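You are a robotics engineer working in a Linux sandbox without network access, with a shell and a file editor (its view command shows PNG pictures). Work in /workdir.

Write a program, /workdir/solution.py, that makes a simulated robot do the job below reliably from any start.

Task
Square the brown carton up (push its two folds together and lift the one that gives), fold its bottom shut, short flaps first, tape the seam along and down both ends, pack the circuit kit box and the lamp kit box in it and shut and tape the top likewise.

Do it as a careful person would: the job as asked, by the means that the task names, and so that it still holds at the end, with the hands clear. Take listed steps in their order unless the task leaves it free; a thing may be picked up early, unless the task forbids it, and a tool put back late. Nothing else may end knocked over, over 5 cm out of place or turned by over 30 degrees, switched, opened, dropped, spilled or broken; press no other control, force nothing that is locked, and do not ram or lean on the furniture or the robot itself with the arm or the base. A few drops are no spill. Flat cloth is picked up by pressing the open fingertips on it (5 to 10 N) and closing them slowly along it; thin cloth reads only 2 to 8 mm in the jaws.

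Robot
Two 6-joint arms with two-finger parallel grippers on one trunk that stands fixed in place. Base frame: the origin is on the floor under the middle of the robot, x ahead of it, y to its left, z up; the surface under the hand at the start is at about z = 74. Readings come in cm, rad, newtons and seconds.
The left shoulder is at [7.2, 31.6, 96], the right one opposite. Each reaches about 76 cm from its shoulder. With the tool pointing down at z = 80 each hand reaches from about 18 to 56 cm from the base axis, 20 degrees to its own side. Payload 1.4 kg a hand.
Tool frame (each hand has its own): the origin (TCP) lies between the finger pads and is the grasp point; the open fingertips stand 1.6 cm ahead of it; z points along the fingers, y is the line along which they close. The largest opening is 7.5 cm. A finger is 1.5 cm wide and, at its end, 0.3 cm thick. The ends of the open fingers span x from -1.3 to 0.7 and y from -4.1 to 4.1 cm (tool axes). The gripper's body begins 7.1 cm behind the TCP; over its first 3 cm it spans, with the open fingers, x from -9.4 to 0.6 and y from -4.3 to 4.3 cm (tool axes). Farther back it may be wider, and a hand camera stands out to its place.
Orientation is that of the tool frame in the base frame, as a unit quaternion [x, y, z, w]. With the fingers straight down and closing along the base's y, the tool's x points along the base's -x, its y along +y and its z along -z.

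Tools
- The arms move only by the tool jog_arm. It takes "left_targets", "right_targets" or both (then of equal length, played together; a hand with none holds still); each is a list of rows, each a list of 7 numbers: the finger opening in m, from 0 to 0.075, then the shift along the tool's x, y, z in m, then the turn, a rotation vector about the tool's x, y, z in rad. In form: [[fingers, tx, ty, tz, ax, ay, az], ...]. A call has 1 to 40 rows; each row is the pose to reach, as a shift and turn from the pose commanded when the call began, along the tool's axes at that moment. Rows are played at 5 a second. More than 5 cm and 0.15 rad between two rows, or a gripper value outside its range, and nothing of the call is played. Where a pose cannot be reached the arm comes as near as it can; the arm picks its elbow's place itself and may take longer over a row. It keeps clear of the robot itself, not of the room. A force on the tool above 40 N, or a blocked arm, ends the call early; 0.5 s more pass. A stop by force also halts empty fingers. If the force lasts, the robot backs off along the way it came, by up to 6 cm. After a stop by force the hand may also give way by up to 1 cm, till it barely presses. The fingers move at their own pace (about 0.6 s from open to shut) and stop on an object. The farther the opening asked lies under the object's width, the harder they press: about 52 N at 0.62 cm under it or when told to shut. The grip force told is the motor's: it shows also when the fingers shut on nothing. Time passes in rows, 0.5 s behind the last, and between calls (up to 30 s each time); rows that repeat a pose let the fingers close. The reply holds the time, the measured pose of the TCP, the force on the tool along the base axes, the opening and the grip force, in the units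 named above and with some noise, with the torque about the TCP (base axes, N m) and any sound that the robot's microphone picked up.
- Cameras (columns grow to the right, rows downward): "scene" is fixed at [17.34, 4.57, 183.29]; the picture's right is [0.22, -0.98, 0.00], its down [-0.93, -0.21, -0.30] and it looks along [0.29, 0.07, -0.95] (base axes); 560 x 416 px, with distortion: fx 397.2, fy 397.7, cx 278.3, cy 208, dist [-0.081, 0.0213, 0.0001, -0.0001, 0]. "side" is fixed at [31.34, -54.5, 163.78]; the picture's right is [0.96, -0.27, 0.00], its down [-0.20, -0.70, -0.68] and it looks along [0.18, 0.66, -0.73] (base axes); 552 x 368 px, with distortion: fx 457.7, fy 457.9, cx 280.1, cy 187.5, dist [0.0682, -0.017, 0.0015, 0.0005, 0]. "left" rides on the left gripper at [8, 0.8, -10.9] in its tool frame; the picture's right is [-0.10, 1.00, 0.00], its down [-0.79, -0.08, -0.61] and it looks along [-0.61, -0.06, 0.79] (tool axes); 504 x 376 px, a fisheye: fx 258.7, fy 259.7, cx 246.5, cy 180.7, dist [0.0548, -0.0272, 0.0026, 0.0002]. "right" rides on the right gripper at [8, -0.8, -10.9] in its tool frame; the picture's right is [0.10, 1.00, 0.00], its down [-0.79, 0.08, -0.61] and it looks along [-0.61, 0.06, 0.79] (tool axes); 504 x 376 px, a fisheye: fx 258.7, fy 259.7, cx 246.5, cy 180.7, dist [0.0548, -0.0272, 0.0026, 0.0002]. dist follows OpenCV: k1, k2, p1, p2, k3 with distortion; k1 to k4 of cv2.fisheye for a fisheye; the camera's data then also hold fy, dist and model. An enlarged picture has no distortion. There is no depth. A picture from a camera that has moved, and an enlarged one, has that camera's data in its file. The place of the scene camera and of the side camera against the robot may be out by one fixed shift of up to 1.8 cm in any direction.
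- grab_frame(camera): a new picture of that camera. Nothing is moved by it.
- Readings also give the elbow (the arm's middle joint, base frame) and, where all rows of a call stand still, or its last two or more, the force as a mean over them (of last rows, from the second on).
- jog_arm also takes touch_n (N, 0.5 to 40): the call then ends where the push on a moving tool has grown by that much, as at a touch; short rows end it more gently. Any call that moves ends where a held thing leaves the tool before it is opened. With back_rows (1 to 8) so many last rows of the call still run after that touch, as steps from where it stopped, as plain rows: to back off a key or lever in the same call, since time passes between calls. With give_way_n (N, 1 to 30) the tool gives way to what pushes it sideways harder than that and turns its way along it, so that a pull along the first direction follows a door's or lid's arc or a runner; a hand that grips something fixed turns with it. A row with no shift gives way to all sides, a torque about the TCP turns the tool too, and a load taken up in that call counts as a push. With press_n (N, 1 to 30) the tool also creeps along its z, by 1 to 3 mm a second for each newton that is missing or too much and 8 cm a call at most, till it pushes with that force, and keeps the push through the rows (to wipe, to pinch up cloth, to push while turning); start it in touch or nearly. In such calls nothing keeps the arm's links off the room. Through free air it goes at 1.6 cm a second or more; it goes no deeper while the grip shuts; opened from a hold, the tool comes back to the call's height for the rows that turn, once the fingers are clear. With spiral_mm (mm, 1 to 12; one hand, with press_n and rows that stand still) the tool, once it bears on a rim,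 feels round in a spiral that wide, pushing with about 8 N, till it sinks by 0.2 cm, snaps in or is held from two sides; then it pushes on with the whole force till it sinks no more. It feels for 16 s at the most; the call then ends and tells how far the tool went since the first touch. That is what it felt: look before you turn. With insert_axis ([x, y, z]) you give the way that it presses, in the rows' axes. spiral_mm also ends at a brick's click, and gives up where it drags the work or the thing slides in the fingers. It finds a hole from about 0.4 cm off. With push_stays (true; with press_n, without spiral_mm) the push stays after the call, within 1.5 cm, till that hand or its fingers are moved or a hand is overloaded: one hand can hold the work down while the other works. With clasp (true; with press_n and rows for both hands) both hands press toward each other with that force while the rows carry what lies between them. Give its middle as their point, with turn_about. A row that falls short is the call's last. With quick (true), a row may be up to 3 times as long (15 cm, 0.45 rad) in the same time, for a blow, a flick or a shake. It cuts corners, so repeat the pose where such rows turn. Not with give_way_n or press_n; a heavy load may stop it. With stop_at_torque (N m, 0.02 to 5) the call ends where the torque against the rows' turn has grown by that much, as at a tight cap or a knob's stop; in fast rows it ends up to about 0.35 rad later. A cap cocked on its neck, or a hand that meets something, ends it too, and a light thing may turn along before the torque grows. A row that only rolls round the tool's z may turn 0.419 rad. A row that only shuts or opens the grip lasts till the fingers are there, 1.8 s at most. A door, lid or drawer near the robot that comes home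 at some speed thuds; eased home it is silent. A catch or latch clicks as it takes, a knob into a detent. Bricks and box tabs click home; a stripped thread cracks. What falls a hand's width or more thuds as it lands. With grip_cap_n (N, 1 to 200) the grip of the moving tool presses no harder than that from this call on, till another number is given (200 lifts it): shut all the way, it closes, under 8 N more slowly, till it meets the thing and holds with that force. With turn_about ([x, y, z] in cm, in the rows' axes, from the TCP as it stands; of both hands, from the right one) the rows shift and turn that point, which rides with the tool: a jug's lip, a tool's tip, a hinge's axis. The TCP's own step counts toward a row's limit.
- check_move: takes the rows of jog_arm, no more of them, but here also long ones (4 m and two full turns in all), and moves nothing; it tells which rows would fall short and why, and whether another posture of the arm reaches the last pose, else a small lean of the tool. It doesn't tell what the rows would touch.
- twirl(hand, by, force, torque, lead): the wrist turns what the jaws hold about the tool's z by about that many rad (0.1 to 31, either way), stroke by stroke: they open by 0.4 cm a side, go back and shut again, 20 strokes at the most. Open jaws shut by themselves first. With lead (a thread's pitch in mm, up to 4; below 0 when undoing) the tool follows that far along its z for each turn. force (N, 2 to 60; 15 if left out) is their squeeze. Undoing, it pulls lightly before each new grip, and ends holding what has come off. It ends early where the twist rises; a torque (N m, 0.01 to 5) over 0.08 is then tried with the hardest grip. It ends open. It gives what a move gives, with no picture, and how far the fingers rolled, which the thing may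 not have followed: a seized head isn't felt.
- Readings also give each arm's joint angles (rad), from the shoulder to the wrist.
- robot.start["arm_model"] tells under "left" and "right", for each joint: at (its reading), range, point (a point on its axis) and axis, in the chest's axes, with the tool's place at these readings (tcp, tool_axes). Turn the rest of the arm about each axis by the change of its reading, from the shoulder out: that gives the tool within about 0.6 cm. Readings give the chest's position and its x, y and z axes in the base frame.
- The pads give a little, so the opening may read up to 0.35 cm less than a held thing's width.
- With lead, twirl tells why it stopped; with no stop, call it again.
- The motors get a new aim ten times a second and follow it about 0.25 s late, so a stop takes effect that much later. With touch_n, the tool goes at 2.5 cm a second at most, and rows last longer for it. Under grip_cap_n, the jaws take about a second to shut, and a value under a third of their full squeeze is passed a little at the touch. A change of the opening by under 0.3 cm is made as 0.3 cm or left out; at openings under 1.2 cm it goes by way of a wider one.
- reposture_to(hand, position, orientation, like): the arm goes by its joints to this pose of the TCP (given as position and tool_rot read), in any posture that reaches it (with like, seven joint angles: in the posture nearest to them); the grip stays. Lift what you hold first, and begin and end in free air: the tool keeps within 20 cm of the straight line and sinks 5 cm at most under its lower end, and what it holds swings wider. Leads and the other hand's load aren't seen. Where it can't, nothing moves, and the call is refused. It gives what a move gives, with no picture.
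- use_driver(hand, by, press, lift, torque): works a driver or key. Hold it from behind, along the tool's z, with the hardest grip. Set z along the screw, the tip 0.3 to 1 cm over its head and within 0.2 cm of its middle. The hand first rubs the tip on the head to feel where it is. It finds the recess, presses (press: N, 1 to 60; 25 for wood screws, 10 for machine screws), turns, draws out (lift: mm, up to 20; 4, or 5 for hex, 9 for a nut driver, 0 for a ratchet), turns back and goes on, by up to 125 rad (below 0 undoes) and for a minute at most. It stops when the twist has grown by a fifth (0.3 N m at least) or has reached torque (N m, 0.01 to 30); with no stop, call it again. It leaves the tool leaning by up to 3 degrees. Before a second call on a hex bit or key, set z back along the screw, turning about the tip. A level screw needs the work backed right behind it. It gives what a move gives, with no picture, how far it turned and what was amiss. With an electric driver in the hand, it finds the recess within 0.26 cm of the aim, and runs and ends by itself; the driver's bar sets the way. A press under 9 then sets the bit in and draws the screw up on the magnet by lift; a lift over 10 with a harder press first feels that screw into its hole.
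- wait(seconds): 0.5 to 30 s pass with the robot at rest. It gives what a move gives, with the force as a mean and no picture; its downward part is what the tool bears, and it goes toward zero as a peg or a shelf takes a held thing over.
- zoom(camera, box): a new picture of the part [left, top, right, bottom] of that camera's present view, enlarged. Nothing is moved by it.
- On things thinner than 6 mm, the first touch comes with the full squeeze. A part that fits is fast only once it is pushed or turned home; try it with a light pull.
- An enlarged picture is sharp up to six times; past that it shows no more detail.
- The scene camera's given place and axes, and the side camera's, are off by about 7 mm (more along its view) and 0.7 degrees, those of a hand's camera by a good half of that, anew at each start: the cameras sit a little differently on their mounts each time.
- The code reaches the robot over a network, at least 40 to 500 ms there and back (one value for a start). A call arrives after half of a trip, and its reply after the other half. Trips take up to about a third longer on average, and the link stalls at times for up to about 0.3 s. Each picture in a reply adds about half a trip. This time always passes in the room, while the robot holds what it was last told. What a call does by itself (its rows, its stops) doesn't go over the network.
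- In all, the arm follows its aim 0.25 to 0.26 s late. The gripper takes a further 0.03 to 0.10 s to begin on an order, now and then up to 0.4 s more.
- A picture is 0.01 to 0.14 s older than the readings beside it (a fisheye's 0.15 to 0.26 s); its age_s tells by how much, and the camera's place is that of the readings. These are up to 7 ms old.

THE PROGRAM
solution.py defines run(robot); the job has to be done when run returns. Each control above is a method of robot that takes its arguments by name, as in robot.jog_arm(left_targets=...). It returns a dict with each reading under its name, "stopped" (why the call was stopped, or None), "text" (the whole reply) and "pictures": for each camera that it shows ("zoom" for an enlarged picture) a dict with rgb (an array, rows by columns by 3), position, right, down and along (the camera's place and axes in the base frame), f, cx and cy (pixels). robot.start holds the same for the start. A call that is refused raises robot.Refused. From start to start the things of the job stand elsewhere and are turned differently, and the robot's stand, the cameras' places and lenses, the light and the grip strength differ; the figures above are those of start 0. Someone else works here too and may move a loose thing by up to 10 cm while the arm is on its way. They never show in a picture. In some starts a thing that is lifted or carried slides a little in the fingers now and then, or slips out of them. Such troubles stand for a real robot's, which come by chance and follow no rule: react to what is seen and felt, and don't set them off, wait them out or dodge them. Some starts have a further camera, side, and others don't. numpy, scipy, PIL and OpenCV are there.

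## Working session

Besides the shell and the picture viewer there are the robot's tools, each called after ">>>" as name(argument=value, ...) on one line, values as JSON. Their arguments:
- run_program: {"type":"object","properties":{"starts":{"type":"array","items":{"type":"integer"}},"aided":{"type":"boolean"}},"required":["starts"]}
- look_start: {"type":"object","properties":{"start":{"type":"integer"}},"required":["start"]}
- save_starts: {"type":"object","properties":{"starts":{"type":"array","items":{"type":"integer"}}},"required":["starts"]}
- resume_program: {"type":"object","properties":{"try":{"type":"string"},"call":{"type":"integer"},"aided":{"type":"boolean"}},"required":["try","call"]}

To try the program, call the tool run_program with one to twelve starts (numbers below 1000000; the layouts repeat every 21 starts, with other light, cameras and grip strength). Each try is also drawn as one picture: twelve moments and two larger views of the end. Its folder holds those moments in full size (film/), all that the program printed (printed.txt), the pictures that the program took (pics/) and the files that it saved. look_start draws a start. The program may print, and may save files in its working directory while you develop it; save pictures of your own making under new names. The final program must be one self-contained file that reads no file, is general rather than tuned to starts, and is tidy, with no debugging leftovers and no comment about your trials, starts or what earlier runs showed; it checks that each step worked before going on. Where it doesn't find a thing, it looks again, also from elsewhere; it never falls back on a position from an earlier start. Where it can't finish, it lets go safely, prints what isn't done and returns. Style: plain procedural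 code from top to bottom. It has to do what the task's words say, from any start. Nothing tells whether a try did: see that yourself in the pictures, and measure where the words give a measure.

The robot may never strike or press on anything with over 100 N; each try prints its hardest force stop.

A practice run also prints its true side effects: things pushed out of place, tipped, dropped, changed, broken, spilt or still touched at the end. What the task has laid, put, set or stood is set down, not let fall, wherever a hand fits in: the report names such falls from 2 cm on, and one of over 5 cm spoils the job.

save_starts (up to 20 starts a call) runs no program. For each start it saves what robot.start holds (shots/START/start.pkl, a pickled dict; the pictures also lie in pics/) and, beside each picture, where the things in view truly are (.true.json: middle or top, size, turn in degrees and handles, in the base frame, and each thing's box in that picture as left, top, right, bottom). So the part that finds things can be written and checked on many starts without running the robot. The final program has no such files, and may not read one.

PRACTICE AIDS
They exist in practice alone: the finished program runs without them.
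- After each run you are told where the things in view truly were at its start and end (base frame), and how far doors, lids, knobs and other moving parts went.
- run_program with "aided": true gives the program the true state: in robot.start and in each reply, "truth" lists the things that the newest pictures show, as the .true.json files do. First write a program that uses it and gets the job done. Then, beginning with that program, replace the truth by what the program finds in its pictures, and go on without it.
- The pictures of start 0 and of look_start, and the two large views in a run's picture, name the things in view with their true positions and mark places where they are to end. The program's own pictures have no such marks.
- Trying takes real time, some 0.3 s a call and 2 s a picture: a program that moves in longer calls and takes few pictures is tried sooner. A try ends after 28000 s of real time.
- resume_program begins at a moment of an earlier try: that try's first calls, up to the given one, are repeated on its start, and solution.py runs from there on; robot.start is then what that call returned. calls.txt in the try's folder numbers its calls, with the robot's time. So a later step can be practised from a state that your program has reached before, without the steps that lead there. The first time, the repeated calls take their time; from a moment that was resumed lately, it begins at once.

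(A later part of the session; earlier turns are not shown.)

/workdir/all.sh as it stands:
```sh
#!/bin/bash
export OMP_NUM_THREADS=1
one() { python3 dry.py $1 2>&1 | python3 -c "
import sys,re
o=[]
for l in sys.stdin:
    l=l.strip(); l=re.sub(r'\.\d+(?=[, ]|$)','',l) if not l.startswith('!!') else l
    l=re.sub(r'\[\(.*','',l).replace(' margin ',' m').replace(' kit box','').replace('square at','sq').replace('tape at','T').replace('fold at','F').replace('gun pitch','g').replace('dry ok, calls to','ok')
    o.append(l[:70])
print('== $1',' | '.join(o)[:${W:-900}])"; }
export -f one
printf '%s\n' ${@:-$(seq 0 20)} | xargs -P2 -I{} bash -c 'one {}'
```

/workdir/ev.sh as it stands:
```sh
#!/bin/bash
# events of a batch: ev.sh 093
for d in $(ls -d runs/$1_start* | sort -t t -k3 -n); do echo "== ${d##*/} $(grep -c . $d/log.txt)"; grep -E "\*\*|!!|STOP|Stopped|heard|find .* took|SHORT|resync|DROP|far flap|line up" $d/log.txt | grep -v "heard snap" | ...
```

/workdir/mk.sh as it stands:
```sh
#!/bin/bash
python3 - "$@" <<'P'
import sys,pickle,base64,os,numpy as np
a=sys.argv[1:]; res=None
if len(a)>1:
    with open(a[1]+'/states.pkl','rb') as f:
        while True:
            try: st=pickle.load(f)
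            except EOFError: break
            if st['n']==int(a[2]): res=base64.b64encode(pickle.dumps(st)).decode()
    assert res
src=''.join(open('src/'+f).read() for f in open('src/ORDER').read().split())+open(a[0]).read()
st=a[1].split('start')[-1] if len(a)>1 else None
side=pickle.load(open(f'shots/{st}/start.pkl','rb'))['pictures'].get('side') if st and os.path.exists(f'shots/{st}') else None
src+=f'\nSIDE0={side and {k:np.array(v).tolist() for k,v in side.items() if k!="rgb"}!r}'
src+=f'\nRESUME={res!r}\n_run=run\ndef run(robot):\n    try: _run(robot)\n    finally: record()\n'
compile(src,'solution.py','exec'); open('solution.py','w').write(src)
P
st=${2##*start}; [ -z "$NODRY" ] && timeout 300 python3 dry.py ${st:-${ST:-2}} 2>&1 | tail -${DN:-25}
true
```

```bash
cd /workdir; ./mk.sh none.py | tail -1; W=700 ./all.sh 9 14 16 18
```

```text
dry ok, calls to 260
== 9 sq 42,-8,-90 -> 42,8,-100 m12 | shift lamp left 42,35,-128 -> 39,45,-130 m18 h 2 p 85 | shift circuit left 49,18,165 -> 54,42,144 m13 h 2 p 85 | drag ((-14, -3, 0), (14, 3, 0)) m12 | !! [47] right m-5.1 clear 10.7 [ 55.  74.  14.  67. -16.  64.] | !! [48] right m-2.3 clear 11.1 [ 54.  73.  16.  66. -16.  64.] | F 40,12,-95 m12 | !! [51] right m13.1 clear -0.2 [-41.  -0. 102.  75.   3. -41.] | !! [52] right m35.3 clear 0.3 [ 72.  36. 123. -53. -34. -66.] | T 40,-11,-176,60 m12 | g 63 m9 | F 38,-6,-95 m12 | slide (-1, 60) m12 | pack circuit left 78 m12  | carry 10 m12 | pack lamp left 78 m12  | carry 10 m12 | F 38,-6,-95 m12 | T 41,-7,-164,48 m6 | g 51 m4 | ok 283
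== 14 sq 49,-23,-114 -> 50,-18,-72 m10 | drag ((-14, 3, 0), (8, -9, 0)) m12 | F 48,-12,-105 m12 | T 42,-16,-184,66 m10 | g 63 m9 | F 38,-10,-125 m2 | slide (-1, 60) m12 | pack circuit right 68 m-68  | shift circuit left 65,0,-42 -> 51,-6,-38 m18 h 2 p 45 | pack circuit right 68 m11  | carry 10 m12 | pack lamp right 68 m-148  | shift lamp left 78,13,-180 -> 51,-3,-166 m16 h 2 p 35 | pack lamp right 68 m9  | carry 10 m12 | F 44,-22,-95 m12 | slide (-1, 60) m12 | T 44,-9,-168,54 m5 | g 63 m6 | ok 291
== 18 sq 43,11,-123 -> 42,0,-121 m8 | drag ((-8, -9, 0), (8, 9, 0)) m12 | F 45,6,-121 m10 | T 39,-5,-168,54 m10 | g 60 m9 | F 38,-6,-95 m12 | slide (-1, 60) m12 | pack circuit left 78 m12  | carry 10 m12 | pack lamp left 78 m12  | carry 10 m12 | F 38,-6,-95 m12 | T 40,-5,-160,48 m6 | g 51 m4 | !! [229] left m37.7 clear -0.3 [-66.  25. 103.  24.  50. -56.] | ok 264
== 16 sq 44,-23,-117 -> 44,-20,-121 m4 | shift circuit left 67,-8,-42 -> 69,-3,-52 m-6 h 2 p 35 | shift circuit left 69,-3,-52 -> 69,15,36 m1 h 8 p 45 | drag ((-14, -9, 0), (8, 9, 0)) m12 | F 46,-18,-105 m6 | !! [54] right m-4.4 clear 17.4 [-11.  40.  44.  92.  45. -85.] | !! [55] right m-1.0 clear 16.1 [-11.  43.  38.  89.  45. -85.] | T 47,-18,-188,54 m6 | g 57 m10 | !! [112] left m-0.6 clear 15.8 [-37.  68.  18.  50. -23. -67.] | !! [132] left m-0.6 clear 15.8 [-37.  68.  18.  50. -23. -67.] | F 43,-8,-125 m-5 | slide (-1, 60) m12 | pack circuit right 88 m-106  | shift circuit left 69,15,36 -> 54,-9,10 m11 h 8 p 45 | pack circuit right 68 m9  | carry 10 m12 | pack lamp right 88 m-111  | shift l
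```

>>> run_program(starts=[8,9,14,16,17,18], aided=true)

```text
start 8: the program ran to its end; ended at 492 s after 242 calls; force stops 0; side effects: carton back bottom is still touched; carton front bottom is still touched; picture: runs/096_start8/film.png
truly, at the start (base frame, cm): brown carton middle [47.9, 15.3, 74.2], turned -24.0 degrees; circuit kit box middle [43.7, 34.5, 77.2], turned -5.0 degrees; brown carton inside top [46.1, 11.2, 81.8], turned -24.0 degrees; lamp kit box middle [50.2, 45.1, 77.2], turned -23.0 degrees; brown carton left bottom flap middle [41.2, 9.0, 74.8], turned to 0.0 degrees (shut 90.0, open 0.0); brown carton front bottom flap middle [44.3, 7.2, 74.2], turned to 0.0 degrees (shut 90.0, open 0.0); brown carton left wall middle [44.7, 16.7, 74.8], turned to 2.0 degrees (shut 90.0, open 0.0); brown carton back bottom flap middle [57.9, 1.0, 75.1], turned to 0.0 degrees (shut 90.0, open 0.0); brown carton left top flap middle [48.2, 24.5, 74.8], turned to 0.0 degrees (shut 90.0, open 0.0); brown carton front top flap middle [51.6, 23.4, 74.2], turned to 0.0 degrees (shut 90.0, open 0.0); brown carton right bottom flap middle [61.3, -0.1, 74.4], turned to -0.0 degrees (shut 90.0, open 0.0); red tape gun middle [53.6, -20.3, 76.9], turned -6.0 degrees; brown carton back wall middle [61.6, 9.1, 75.1], turned to 178.0 degrees (shut 90.0, open 0.0)
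truly, at the end (base frame, cm): brown carton middle [35.8, 4.6, 86.6], turned -158.0 degrees; circuit kit box middle [53.7, 53.6, 77.2], turned -23.0 degrees; brown carton inside top [38.7, -2.5, 91.1], turned -158.0 degrees; lamp kit box middle [50.2, 45.1, 77.2], turned -23.0 degrees; brown carton right bottom flap middle [31.6, -5.5, 91.3], turned to 90.0 degrees (shut 90.0, open 0.0); brown carton back bottom flap middle [39.5, -6.3, 91.7], turned to 90.3 degrees (shut 90.0, open 0.0); brown carton front bottom flap middle [37.2, 1.1, 91.7], turned to 90.3 degrees (shut 90.0, open 0.0); brown carton right wall middle [28.0, -6.8, 86.6], turned to 87.4 degrees (shut 90.0, open 0.0); brown carton back wall middle [41.0, -9.8, 86.6], turned to 92.6 degrees (shut 90.0, open 0.0); brown carton left bottom flap middle [45.1, 0.3, 91.3], turned to 90.0 degrees (shut 90.0, open 0.0); brown carton right top flap middle [28.0, -6.8, 78.1], turned to 0.0 degrees (shut 90.0, open 0.0); brown carton left wall middle [48.7, 1.6, 86.6], turned to 87.4 degrees (shut 90.0, open 0.0); brown carton back top flap middle [41.0, -9.9, 77.8], turned to -0.6 degrees (shut 90.0, open 0.0); brown carton front top flap middle [35.8, 4.5, 77.8], turned to 2.7 degrees (shut 90.0, open 0.0); brown carton left top flap middle [48.7, 1.6, 78.2], turned to 0.3 degrees (shut 90.0, open 0.0); red tape gun middle [64.8, 5.1, 76.9], turned -168.0 degrees
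truly, parts that move: brown carton left bottom flap turns from 90 (shut) to 0 (open) degrees: 0 at the start, 0 to 124.9 on the way, 90 at the end; brown carton front bottom flap turns from 90 (shut) to 0 (open) degrees: 0 at the start, -1.4 to 90.3 on the way, 90.3 at the end; brown carton left wall turns from 90 (shut) to 0 (open) degrees: 2 at the start, 2 to 135 on the way, 87.4 at the end; brown carton back bottom flap turns from 90 (shut) to 0 (open) degrees: 0 at the start, -1.4 to 90.3 on the way, 90.3 at the end; brown carton left top flap turns from 90 (shut) to 0 (open) degrees: 0 at the start, 0 to 0.4 on the way, 0.3 at the end; brown carton front top flap turns from 90 (shut) to 0 (open) degrees: 0 at the start, -1.3 to 6.5 on the way, 2.7 at the end; brown carton right bottom flap turns from 90 (shut) to 0 (open) degrees: -0 at the start, -0.1 to 122.8 on the way, 90 at the end; brown carton back wall turns from 90 (shut) to 0 (open) degrees: 178 at the start, 45 to 178 on the way, 92.6 at the end
Stopped: the tape gun could not be taken up. Not done: tape the bottom, pack the kit boxes, fold the top shut, tape the top.

start 9: the program ran to its end; ended at 938 s after 473 calls; force stops 0; side effects: none; picture: runs/096_start9/film.png
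truly, at the start (base frame, cm): brown carton middle [42.0, -0.5, 74.2], turned -90.0 degrees; circuit kit box middle [49.9, 18.2, 77.2], turned 165.0 degrees; brown carton inside top [37.5, -0.5, 81.8], turned -90.0 degrees; lamp kit box middle [42.0, 35.9, 77.2], turned -128.0 degrees; brown carton back bottom flap middle [33.1, -15.5, 75.1], turned to 0.0 degrees (shut 90.0, open 0.0); brown carton front bottom flap middle [33.1, -0.5, 74.2], turned to 0.0 degrees (shut 90.0, open 0.0); brown carton left bottom flap middle [33.5, 3.0, 74.8], turned to 0.0 degrees (shut 90.0, open 0.0); brown carton back wall middle [42.0, -15.5, 75.1], turned to 178.0 degrees (shut 90.0, open 0.0); brown carton left wall middle [42.0, 3.0, 74.8], turned to 2.0 degrees (shut 90.0, open 0.0); brown carton right wall middle [42.0, -19.0, 74.4], turned to 2.0 degrees (shut 90.0, open 0.0); brown carton back top flap middle [50.9, -15.5, 75.1], turned to 0.0 degrees (shut 90.0, open 0.0); brown carton front top flap middle [50.9, -0.5, 74.2], turned to 0.0 degrees (shut 90.0, open 0.0); brown carton left top flap middle [50.5, 3.0, 74.8], turned to 0.0 degrees (shut 90.0, open 0.0); red tape gun middle [45.4, -39.6, 76.9], turned 10.0 degrees
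truly, at the end (base frame, cm): brown carton middle [42.4, -4.1, 79.2], turned 12.0 degrees; circuit kit box middle [42.7, -9.4, 78.0], turned 14.0 degrees; brown carton inside top [43.9, -11.6, 74.8], turned 12.0 degrees; lamp kit box middle [43.8, -16.9, 78.0], turned 11.0 degrees; red tape gun middle [46.9, -39.8, 76.9], turned 10.0 degrees; brown carton left top flap middle [36.8, -13.1, 83.9], turned to 90.0 degrees (shut 90.0, open 0.0); brown carton left wall middle [33.0, -13.9, 79.2], turned to 89.5 degrees (shut 90.0, open 0.0); brown carton back wall middle [45.6, -19.1, 79.2], turned to 90.5 degrees (shut 90.0, open 0.0); brown carton back top flap middle [44.8, -15.4, 84.3], turned to 90.1 degrees (shut 90.0, open 0.0); scrap tray middle [51.5, -73.0, 75.5], turned -90.0 degrees; brown carton left bottom flap middle [36.8, -13.1, 74.5], turned to 89.7 degrees (shut 90.0, open 0.0)
truly, parts that move: brown carton back bottom flap turns from 90 (shut) to 0 (open) degrees: 0 at the start, -1.8 to 90.3 on the way, 90 at the end; brown carton front bottom flap turns from 90 (shut) to 0 (open) degrees: 0 at the start, 0 to 90.3 on the way, 90 at the end; brown carton left bottom flap turns from 90 (shut) to 0 (open) degrees: 0 at the start, 0 to 123.5 on the way, 89.7 at the end; brown carton back wall turns from 90 (shut) to 0 (open) degrees: 178 at the start, 45 to 178 on the way, 90.5 at the end; brown carton left wall turns from 90 (shut) to 0 (open) degrees: 2 at the start, 2 to 135.1 on the way, 89.5 at the end; brown carton right wall turns from 90 (shut) to 0 (open) degrees: 2 at the start, 2 to 135.1 on the way, 89.5 at the end; brown carton back top flap turns from 90 (shut) to 0 (open) degrees: 0 at the start, -0.6 to 90.3 on the way, 90.1 at the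 end; brown carton front top flap turns from 90 (shut) to 0 (open) degrees: 0 at the start, -2.1 to 90.3 on the way, 90.3 at the end

start 14: the program ran to its end; ended at 936 s after 506 calls; force stops 6, the hardest at 44 N; side effects: none; picture: runs/096_start14/film.png
truly, at the start (base frame, cm): brown carton middle [53.0, -17.0, 74.2], turned -114.0 degrees; circuit kit box middle [65.9, 0.2, 77.2], turned -42.0 degrees; brown carton inside top [48.9, -15.2, 81.8], turned -114.0 degrees; lamp kit box middle [78.3, 13.1, 77.2], turned -180.0 degrees; brown carton back bottom flap middle [38.8, -27.2, 75.1], turned to 0.0 degrees (shut 90.0, open 0.0); brown carton right bottom flap middle [37.7, -30.6, 74.4], turned to -0.0 degrees (shut 90.0, open 0.0); brown carton front bottom flap middle [44.8, -13.5, 74.2], turned to 0.0 degrees (shut 90.0, open 0.0); brown carton left bottom flap middle [46.6, -10.4, 74.8], turned to 0.0 degrees (shut 90.0, open 0.0); brown carton back wall middle [46.9, -30.8, 75.1], turned to 178.0 degrees (shut 90.0, open 0.0); brown carton left wall middle [54.4, -13.8, 74.8], turned to 2.0 degrees (shut 90.0, open 0.0); brown carton back top flap middle [55.1, -34.3, 75.1], turned to 0.0 degrees (shut 90.0, open 0.0); brown carton front top flap middle [61.1, -20.6, 74.2], turned to 0.0 degrees (shut 90.0, open 0.0); red tape gun middle [36.8, -47.4, 76.9], turned -24.0 degrees; brown carton left top flap middle [62.2, -17.3, 74.8], turned to 0.0 degrees (shut 90.0, open 0.0)
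truly, at the end (base frame, cm): brown carton middle [44.1, -24.5, 79.2], turned 0.0 degrees; circuit kit box middle [45.6, -37.3, 78.0], turned 0.0 degrees; brown carton inside top [44.1, -32.1, 74.8], turned 0.0 degrees; lamp kit box middle [44.8, -29.6, 78.0], turned 178.0 degrees; brown carton left top flap middle [32.8, -32.2, 87.7], turned to -1.0 degrees (shut 90.0, open 0.0); brown carton back top flap middle [44.0, -39.9, 88.1], turned to -0.6 degrees (shut 90.0, open 0.0); brown carton left wall middle [32.9, -32.2, 79.2], turned to 90.2 degrees (shut 90.0, open 0.0); red tape gun middle [38.7, -48.4, 76.9], turned -24.0 degrees; brown carton back wall middle [44.0, -39.8, 79.2], turned to 89.8 degrees (shut 90.0, open 0.0); brown carton left bottom flap middle [36.7, -32.2, 74.5], turned to 89.8 degrees (shut 90.0, open 0.0); brown carton front top flap middle [44.1, -24.5, 88.1], turned to 0.1 degrees (shut 90.0, open 0.0); brown carton back bottom flap middle [44.0, -36.0, 74.2], turned to 90.0 degrees (shut 90.0, open 0.0); scrap tray middle [9.5, -70.4, 75.5], turned -135.0 degrees; brown carton right top flap middle [55.3, -32.1, 87.7], turned to -1.3 degrees (shut 90.0, open 0.0); brown carton front bottom flap middle [44.1, -28.3, 74.2], turned to 90.1 degrees (shut 90.0, open 0.0); brown carton right bottom flap middle [51.4, -32.1, 74.6], turned to 89.8 degrees (shut 90.0, open 0.0)
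truly, parts that move: brown carton back bottom flap turns from 90 (shut) to 0 (open) degrees: 0 at the start, -1.6 to 90.3 on the way, 90 at the end; brown carton right bottom flap turns from 90 (shut) to 0 (open) degrees: -0 at the start, -0 to 119.9 on the way, 89.8 at the end; brown carton front bottom flap turns from 90 (shut) to 0 (open) degrees: 0 at the start, -1.5 to 90.3 on the way, 90.1 at the end; brown carton left bottom flap turns from 90 (shut) to 0 (open) degrees: 0 at the start, 0 to 125.9 on the way, 89.8 at the end; brown carton back wall turns from 90 (shut) to 0 (open) degrees: 178 at the start, 45 to 178 on the way, 89.8 at the end; brown carton left wall turns from 90 (shut) to 0 (open) degrees: 2 at the start, 2 to 135.1 on the way, 90.2 at the end; brown carton back top flap turns from 90 (shut) to 0 (open) degrees: 0 at the start, -0.7 to 9.2 on the way, -0.6 at the end; brown carton front top flap turns from 90 (shut) to 0 (open) degrees: 0 at the start, -2.3 to 3.7 on the way, 0.1 at the end
Stopped: the lamp kit box is not to be seen. Not done: pack the kit boxes, fold the top shut, tape the top.

start 16: the program ran to its end; ended at 726 s after 336 calls; force stops 0; side effects: none; picture: runs/096_start16/film.png
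truly, at the start (base frame, cm): circuit kit box middle [67.2, -8.7, 77.2], turned -42.0 degrees; brown carton inside top [44.1, -15.2, 81.8], turned -117.0 degrees; lamp kit box middle [73.8, 2.8, 77.2], turned 123.0 degrees; brown carton back bottom flap middle [33.3, -26.5, 75.1], turned to 0.0 degrees (shut 90.0, open 0.0); brown carton right bottom flap middle [32.1, -29.8, 74.4], turned to -0.0 degrees (shut 90.0, open 0.0); brown carton front bottom flap middle [40.2, -13.1, 74.2], turned to 0.0 degrees (shut 90.0, open 0.0); brown carton left bottom flap middle [42.2, -10.2, 74.8], turned to 0.0 degrees (shut 90.0, open 0.0); brown carton back wall middle [41.2, -30.5, 75.1], turned to 178.0 degrees (shut 90.0, open 0.0); brown carton right wall middle [39.6, -33.7, 74.4], turned to 2.0 degrees (shut 90.0, open 0.0); brown carton left wall middle [49.7, -14.1, 74.8], turned to 2.0 degrees (shut 90.0, open 0.0); brown carton back top flap middle [49.1, -34.6, 75.1], turned to 0.0 degrees (shut 90.0, open 0.0); brown carton front top flap middle [56.0, -21.3, 74.2], turned to 0.0 degrees (shut 90.0, open 0.0); brown carton left top flap middle [57.2, -18.0, 74.8], turned to 0.0 degrees (shut 90.0, open 0.0); red tape gun middle [34.3, -50.8, 76.9], turned -15.0 degrees
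truly, at the end (base frame, cm): brown carton middle [44.5, -25.9, 79.2], turned 3.0 degrees; circuit kit box middle [46.6, -36.9, 78.0], turned 4.0 degrees; brown carton inside top [44.9, -33.6, 74.8], turned 3.0 degrees; lamp kit box middle [75.4, 0.7, 77.2], turned 118.0 degrees; brown carton left top flap middle [33.7, -34.2, 87.7], turned to -1.4 degrees (shut 90.0, open 0.0); brown carton back top flap middle [45.4, -41.3, 88.1], turned to 0.2 degrees (shut 90.0, open 0.0); brown carton left wall middle [33.8, -34.2, 79.2], turned to 89.5 degrees (shut 90.0, open 0.0); red tape gun middle [37.5, -52.1, 76.9], turned -15.0 degrees; brown carton back wall middle [45.4, -41.3, 79.2], turned to 90.5 degrees (shut 90.0, open 0.0); brown carton left bottom flap middle [37.6, -34.0, 74.6], turned to 89.9 degrees (shut 90.0, open 0.0); brown carton front top flap middle [44.5, -25.9, 88.1], turned to -0.7 degrees (shut 90.0, open 0.0); brown carton back bottom flap middle [45.2, -37.5, 74.2], turned to 90.0 degrees (shut 90.0, open 0.0); brown carton front bottom flap middle [44.7, -29.8, 74.2], turned to 90.2 degrees (shut 90.0, open 0.0); brown carton right top flap middle [56.1, -33.0, 87.7], turned to -0.1 degrees (shut 90.0, open 0.0); brown carton right bottom flap middle [52.3, -33.3, 74.6], turned to 89.9 degrees (shut 90.0, open 0.0); brown carton right wall middle [56.1, -33.1, 79.2], turned to 89.5 degrees (shut 90.0, open 0.0)
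truly, parts that move: brown carton back bottom flap turns from 90 (shut) to 0 (open) degrees: 0 at the start, -1.9 to 90.3 on the way, 90 at the end; brown carton right bottom flap turns from 90 (shut) to 0 (open) degrees: -0 at the start, -0 to 121 on the way, 89.9 at the end; brown carton front bottom flap turns from 90 (shut) to 0 (open) degrees: 0 at the start, -1.9 to 90.3 on the way, 90.2 at the end; brown carton left bottom flap turns from 90 (shut) to 0 (open) degrees: 0 at the start, 0 to 129.3 on the way, 89.9 at the end; brown carton back wall turns from 90 (shut) to 0 (open) degrees: 178 at the start, 45 to 178 on the way, 90.5 at the end; brown carton right wall turns from 90 (shut) to 0 (open) degrees: 2 at the start, 2 to 135.1 on the way, 89.5 at the end; brown carton left wall turns from 90 (shut) to 0 (open) degrees: 2 at the start, 2 to 135.1 on the way, 89.5 at the end; brown carton back top flap turns from 90 (shut) to 0 (open) degrees: 0 at the start, -0.3 to 5.1 on the way, 0.2 at the end
Stopped: the lamp kit box cannot be moved. Not done: pack the kit boxes, fold the top shut, tape the top.

start 17: the program ran to its end; ended at 485 s after 248 calls; force stops 0; side effects: carton is still touched; carton right is still touched; carton back bottom is still touched; picture: runs/096_start17/film.png
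truly, at the start (base frame, cm): circuit kit box middle [51.2, 17.5, 77.2], turned -10.0 degrees; brown carton inside top [47.2, -1.2, 81.8], turned -110.0 degrees; lamp kit box middle [61.5, 29.9, 77.2], turned 146.0 degrees; brown carton left bottom flap middle [44.6, 3.5, 74.8], turned to 0.0 degrees (shut 90.0, open 0.0); brown carton front bottom flap middle [43.0, 0.3, 74.2], turned to 0.0 degrees (shut 90.0, open 0.0); brown carton right bottom flap middle [37.0, -17.2, 74.4], turned to -0.0 degrees (shut 90.0, open 0.0); red tape gun middle [55.3, -38.6, 76.9], turned 15.0 degrees; brown carton right wall middle [45.0, -20.2, 74.4], turned to 2.0 degrees (shut 90.0, open 0.0); brown carton back bottom flap middle [37.9, -13.8, 75.1], turned to 0.0 degrees (shut 90.0, open 0.0); brown carton left wall middle [52.6, 0.5, 74.8], turned to 2.0 degrees (shut 90.0, open 0.0); brown carton back wall middle [46.2, -16.8, 75.1], turned to 178.0 degrees (shut 90.0, open 0.0); brown carton back top flap middle [54.5, -19.9, 75.1], turned to 0.0 degrees (shut 90.0, open 0.0); brown carton left top flap middle [60.6, -2.4, 74.8], turned to 0.0 degrees (shut 90.0, open 0.0)
truly, at the end (base frame, cm): brown carton middle [27.5, -6.4, 84.7], turned -179.0 degrees; circuit kit box middle [45.7, 29.3, 77.2], turned -51.0 degrees; brown carton inside top [24.5, -14.1, 88.0], turned -179.0 degrees; lamp kit box middle [61.5, 29.9, 77.2], turned 146.0 degrees; brown carton back wall middle [27.5, -21.8, 84.7], turned to 90.5 degrees (shut 90.0, open 0.0); brown carton back bottom flap middle [24.0, -17.9, 88.5], turned to 89.1 degrees (shut 90.0, open 0.0); brown carton back top flap middle [33.5, -21.8, 78.2], turned to -0.1 degrees (shut 90.0, open 0.0); brown carton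 left bottom flap middle [29.7, -14.0, 93.2], turned to 89.6 degrees (shut 90.0, open 0.0); brown carton left wall middle [35.7, -14.0, 92.4], turned to 89.5 degrees (shut 90.0, open 0.0); brown carton front bottom flap middle [24.0, -10.2, 88.5], turned to 88.9 degrees (shut 90.0, open 0.0); brown carton left top flap middle [41.4, -14.0, 86.1], turned to 1.5 degrees (shut 90.0, open 0.0); brown carton right wall middle [19.3, -14.2, 77.1], turned to 89.5 degrees (shut 90.0, open 0.0); red tape gun middle [57.6, -38.4, 76.9], turned 16.0 degrees; brown carton right top flap middle [25.1, -14.1, 70.9], turned to -0.0 degrees (shut 90.0, open 0.0)
truly, parts that move: brown carton left bottom flap turns from 90 (shut) to 0 (open) degrees: 0 at the start, 0 to 124.2 on the way, 89.6 at the end; brown carton front bottom flap turns from 90 (shut) to 0 (open) degrees: 0 at the start, -2.6 to 90.3 on the way, 88.9 at the end; brown carton right bottom flap turns from 90 (shut) to 0 (open) degrees: -0 at the start, -0 to 121.2 on the way, 89.6 at the end; brown carton right wall turns from 90 (shut) to 0 (open) degrees: 2 at the start, 2 to 135.1 on the way, 89.5 at the end; brown carton back bottom flap turns from 90 (shut) to 0 (open) degrees: 0 at the start, -0.9 to 90.3 on the way, 89.1 at the end; brown carton left wall turns from 90 (shut) to 0 (open) degrees: 2 at the start, 2 to 135.1 on the way, 89.5 at the end; brown carton back wall turns from 90 (shut) to 0 (open) degrees: 178 at the start, 45 to 178 on the way, 90.5 at the end; brown carton back top flap turns from 90 (shut) to 0 (open) degrees: 0 at the start, -0.2 to 2 on the way, -0.1 at the end
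Stopped: the carton is not to be seen. Not done: tape the bottom, pack the kit boxes, fold the top shut, tape the top.

start 18: the program ran to its end; ended at 170 s after 107 calls; force stops 0; side effects: none; picture: runs/096_start18/film.png
truly, at the start (base frame, cm): circuit kit box middle [41.7, 37.4, 77.2], turned -15.0 degrees; brown carton inside top [44.0, 19.7, 81.8], turned -124.0 degrees; lamp kit box middle [47.3, 52.9, 77.2], turned -13.0 degrees; brown carton right bottom flap middle [30.4, 6.5, 74.4], turned to -0.0 degrees (shut 90.0, open 0.0); brown carton back bottom flap middle [32.0, 9.7, 75.1], turned to 0.0 degrees (shut 90.0, open 0.0); brown carton back wall middle [39.4, 4.7, 75.1], turned to 178.0 degrees (shut 90.0, open 0.0); brown carton back top flap middle [46.8, -0.2, 75.1], turned to 0.0 degrees (shut 90.0, open 0.0); brown carton front bottom flap middle [40.3, 22.1, 74.2], turned to 0.0 degrees (shut 90.0, open 0.0); brown carton left bottom flap middle [42.6, 24.8, 74.8], turned to 0.0 degrees (shut 90.0, open 0.0); brown carton left wall middle [49.7, 20.1, 74.8], turned to 2.0 degrees (shut 90.0, open 0.0); brown carton front top flap middle [55.1, 12.3, 74.2], turned to 0.0 degrees (shut 90.0, open 0.0); red tape gun middle [53.3, -19.6, 76.9], turned 31.0 degrees; brown carton left top flap middle [56.7, 15.4, 74.8], turned to 0.0 degrees (shut 90.0, open 0.0)
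truly, at the end (base frame, cm): brown carton middle [58.0, 25.5, 74.2], turned -125.0 degrees; circuit kit box middle [41.9, 38.8, 77.2], turned -5.0 degrees; brown carton inside top [54.3, 28.1, 81.8], turned -125.0 degrees; lamp kit box middle [47.3, 52.9, 77.2], turned -13.0 degrees; brown carton back bottom flap middle [44.7, 22.2, 85.4], turned to 0.0 degrees (shut 90.0, open 0.0); scrap tray middle [51.5, -58.0, 75.5], turned -90.0 degrees; brown carton left bottom flap middle [54.4, 35.2, 79.8], turned to 1.5 degrees (shut 90.0, open 0.0); brown carton front bottom flap middle [50.7, 30.6, 74.2], turned to 0.1 degrees (shut 90.0, open 0.0); brown carton right bottom flap middle [41.6, 17.1, 79.6], turned to -0.0 degrees (shut 90.0, open 0.0); buzzer middle [51.5, -77.0, 89.2], turned -90.0 degrees; red tier middle [51.5, -77.0, 86.6], turned -90.0 degrees; amber tier middle [51.5, -77.0, 83.0], turned -90.0 degrees; brown carton back wall middle [52.0, 17.0, 85.4], turned to 133.8 degrees (shut 90.0, open 0.0); green tier middle [51.5, -77.0, 79.4], turned -90.0 degrees
truly, parts that move: brown carton right bottom flap turns from 90 (shut) to 0 (open) degrees: -0 at the start, -0 to -0 on the way, -0 at the end; brown carton back bottom flap turns from 90 (shut) to 0 (open) degrees: 0 at the start, 0 to 0 on the way, 0 at the end; brown carton back wall turns from 90 (shut) to 0 (open) degrees: 178 at the start, 73.6 to 178 on the way, 133.8 at the end; brown carton back top flap turns from 90 (shut) to 0 (open) degrees: 0 at the start, 0 to 0.6 on the way, 0.5 at the end; brown carton front bottom flap turns from 90 (shut) to 0 (open) degrees: 0 at the start, 0 to 0.1 on the way, 0.1 at the end; brown carton left bottom flap turns from 90 (shut) to 0 (open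) degrees: 0 at the start, 0 to 1.5 on the way, 1.5 at the end; brown carton left wall turns from 90 (shut) to 0 (open) degrees: 2 at the start, 2 to 106.4 on the way, 46.2 at the end; brown carton front top flap turns from 90 (shut) to 0 (open) degrees: 0 at the start, 0 to 0.1 on the way, 0.1 at the end
Stopped: the carton is not to be seen. Not done: square the carton up, stand it bottom up, fold the bottom shut, tape the bottom, pack the kit boxes, fold the top shut, tape the top.
```

```bash
cd /workdir && ls runs | tail -20 && wc -l src/*.py && N=14 W=200 ./ev.sh 096
```

```text
093_start1
093_start10
093_start12
093_start13
093_start15
093_start17
093_start19
093_start20
093_start3
093_start4
093_start5
093_start8
094_start1
095_start1
096_start14
096_start16
096_start17
096_start18
096_start8
096_start9
  114 src/dev.py
  166 src/fold.py
  229 src/kin.py
  155 src/kits.py
  178 src/motion.py
  234 src/pack.py
  392 src/sight.py
  223 src/square.py
  124 src/steps.py
  258 src/tape.py
 2073 total
== 096_start8 210
[169] ** tape gun slid in hand -24.6,-7.1,27.1 tilt 0
[169] STOP stopped in row 4 (right hand): the held thing left the tool; the commanded pose is now the measured one
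resync right 0.0,0.0,0.0
DROPPED 170 48.9,-6.2,114.0
[185] find tape gun took 3 calls 67.4,-26.9,-6.6 -> 50.0,7.5,-168.8
!! [185] hands 1.1
[186] SHORT right 3.3,-5.0,12.2 an: row 24 (row 24: the arm would meet the other arm; short by 3.2 cm and 0.105 rad)
!! [188] hands 1.6
[189] SHORT right 3.5,-4.5,13.1 an: row 1 (row 1: the arm would meet the other arm; short by 0.7 cm and 0.017 rad)
!! [189] right margin -110.7 clear 6.8 [  31.   86.   14.   96.    4. -164.]
!! [189] hands 1.8
[190] SHORT right -13.9,-18.2,10.6 an: row 1 (row 1: the arm would meet the other arm; short by 0.8 cm and 0.035 rad)
!! [190] right margin -110.7 clear 6.8 [  31.   86.   14.   96.    4. -164.]
!! [190] hands 1.8
== 096_start9 291
[21] ** circuit kit box moved 9.2,0.9,0.0 tilt 0
[40] find circuit kit box took 3 calls 51.0,18.4,-15.5 -> 60.3,19.3,-15.4
[399] find tape gun took 6 calls 59.7,-42.4,10.6 -> 60.6,-42.6,10.3
== 096_start14 300
[103] STOP stopped in row 12 (left hand): the force on the tool passed its limit at 41 N (the readings are from after the stop); the commanded pose is now the me
resync left 0.0,0.0,0.0
resync right 0.0,0.0,0.0
[106] STOP stopped in row 11 (left hand): the force on the tool passed its limit at 40 N (the readings are from after the stop); the commanded pose is now the me
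resync left 0.0,0.0,0.0
resync right 0.0,0.0,0.0
[109] STOP stopped in row 11 (left hand): the force on the tool passed its limit at 40 N (the readings are from after the stop); the commanded pose is now the me
resync left 0.0,0.0,0.0
resync right 0.0,0.0,0.0
[112] STOP stopped in row 13 (left hand): the force on the tool passed its limit at 44 N (the readings are from after the stop); the commanded pose is now the me
resync left 0.0,0.0,0.0
resync right 0.0,0.0,0.0
[115] STOP stopped in row 18 (left hand): the force on the tool passed its limit at 40 N (the readings are from after the stop); the commanded pose is now the me
resync left 0.0,0.0,0.0
== 096_start16 197
[164] ** tape gun slid in hand 2.0,0.1,2.2 tilt 17
[319] ** lamp kit box moved 0.6,-0.8,0.0 tilt 0
!! [322] left margin -5.5 clear 0.9 [-10.  91.  13.  35. -43.  28.]
[323] ** lamp kit box moved 0.8,-1.1,0.0 tilt 0
!! [323] left margin -5.5 clear 1.2 [-10.  91.  13.  27. -43.  28.]
!! [324] left margin -5.5 clear 1.2 [-10.  91.  13.  27. -43.  28.]
!! [325] left margin -5.5 clear 1.2 [-10.  91.  13.  27. -43.  28.]
!! [326] left margin -5.5 clear 1.5 [-10.  90.  13.  30. -43.  28.]
Stopped: the lamp kit box cannot be moved. Not done: pack the kit boxes, fold the top shut, tape the top.
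== 096_start17 156
Stopped: the carton is not to be seen. Not done: tape the bottom, pack the kit boxes, fold the top shut, tape the top.
== 096_start18 37
[79] ** circuit kit box moved 0.2,1.4,0.0 tilt 0
Stopped: the carton is not to be seen. Not done: square the carton up, stand it bottom up, fold the bottom shut, tape the bottom, pack the kit boxes, fold the top shut, tape the top.
```

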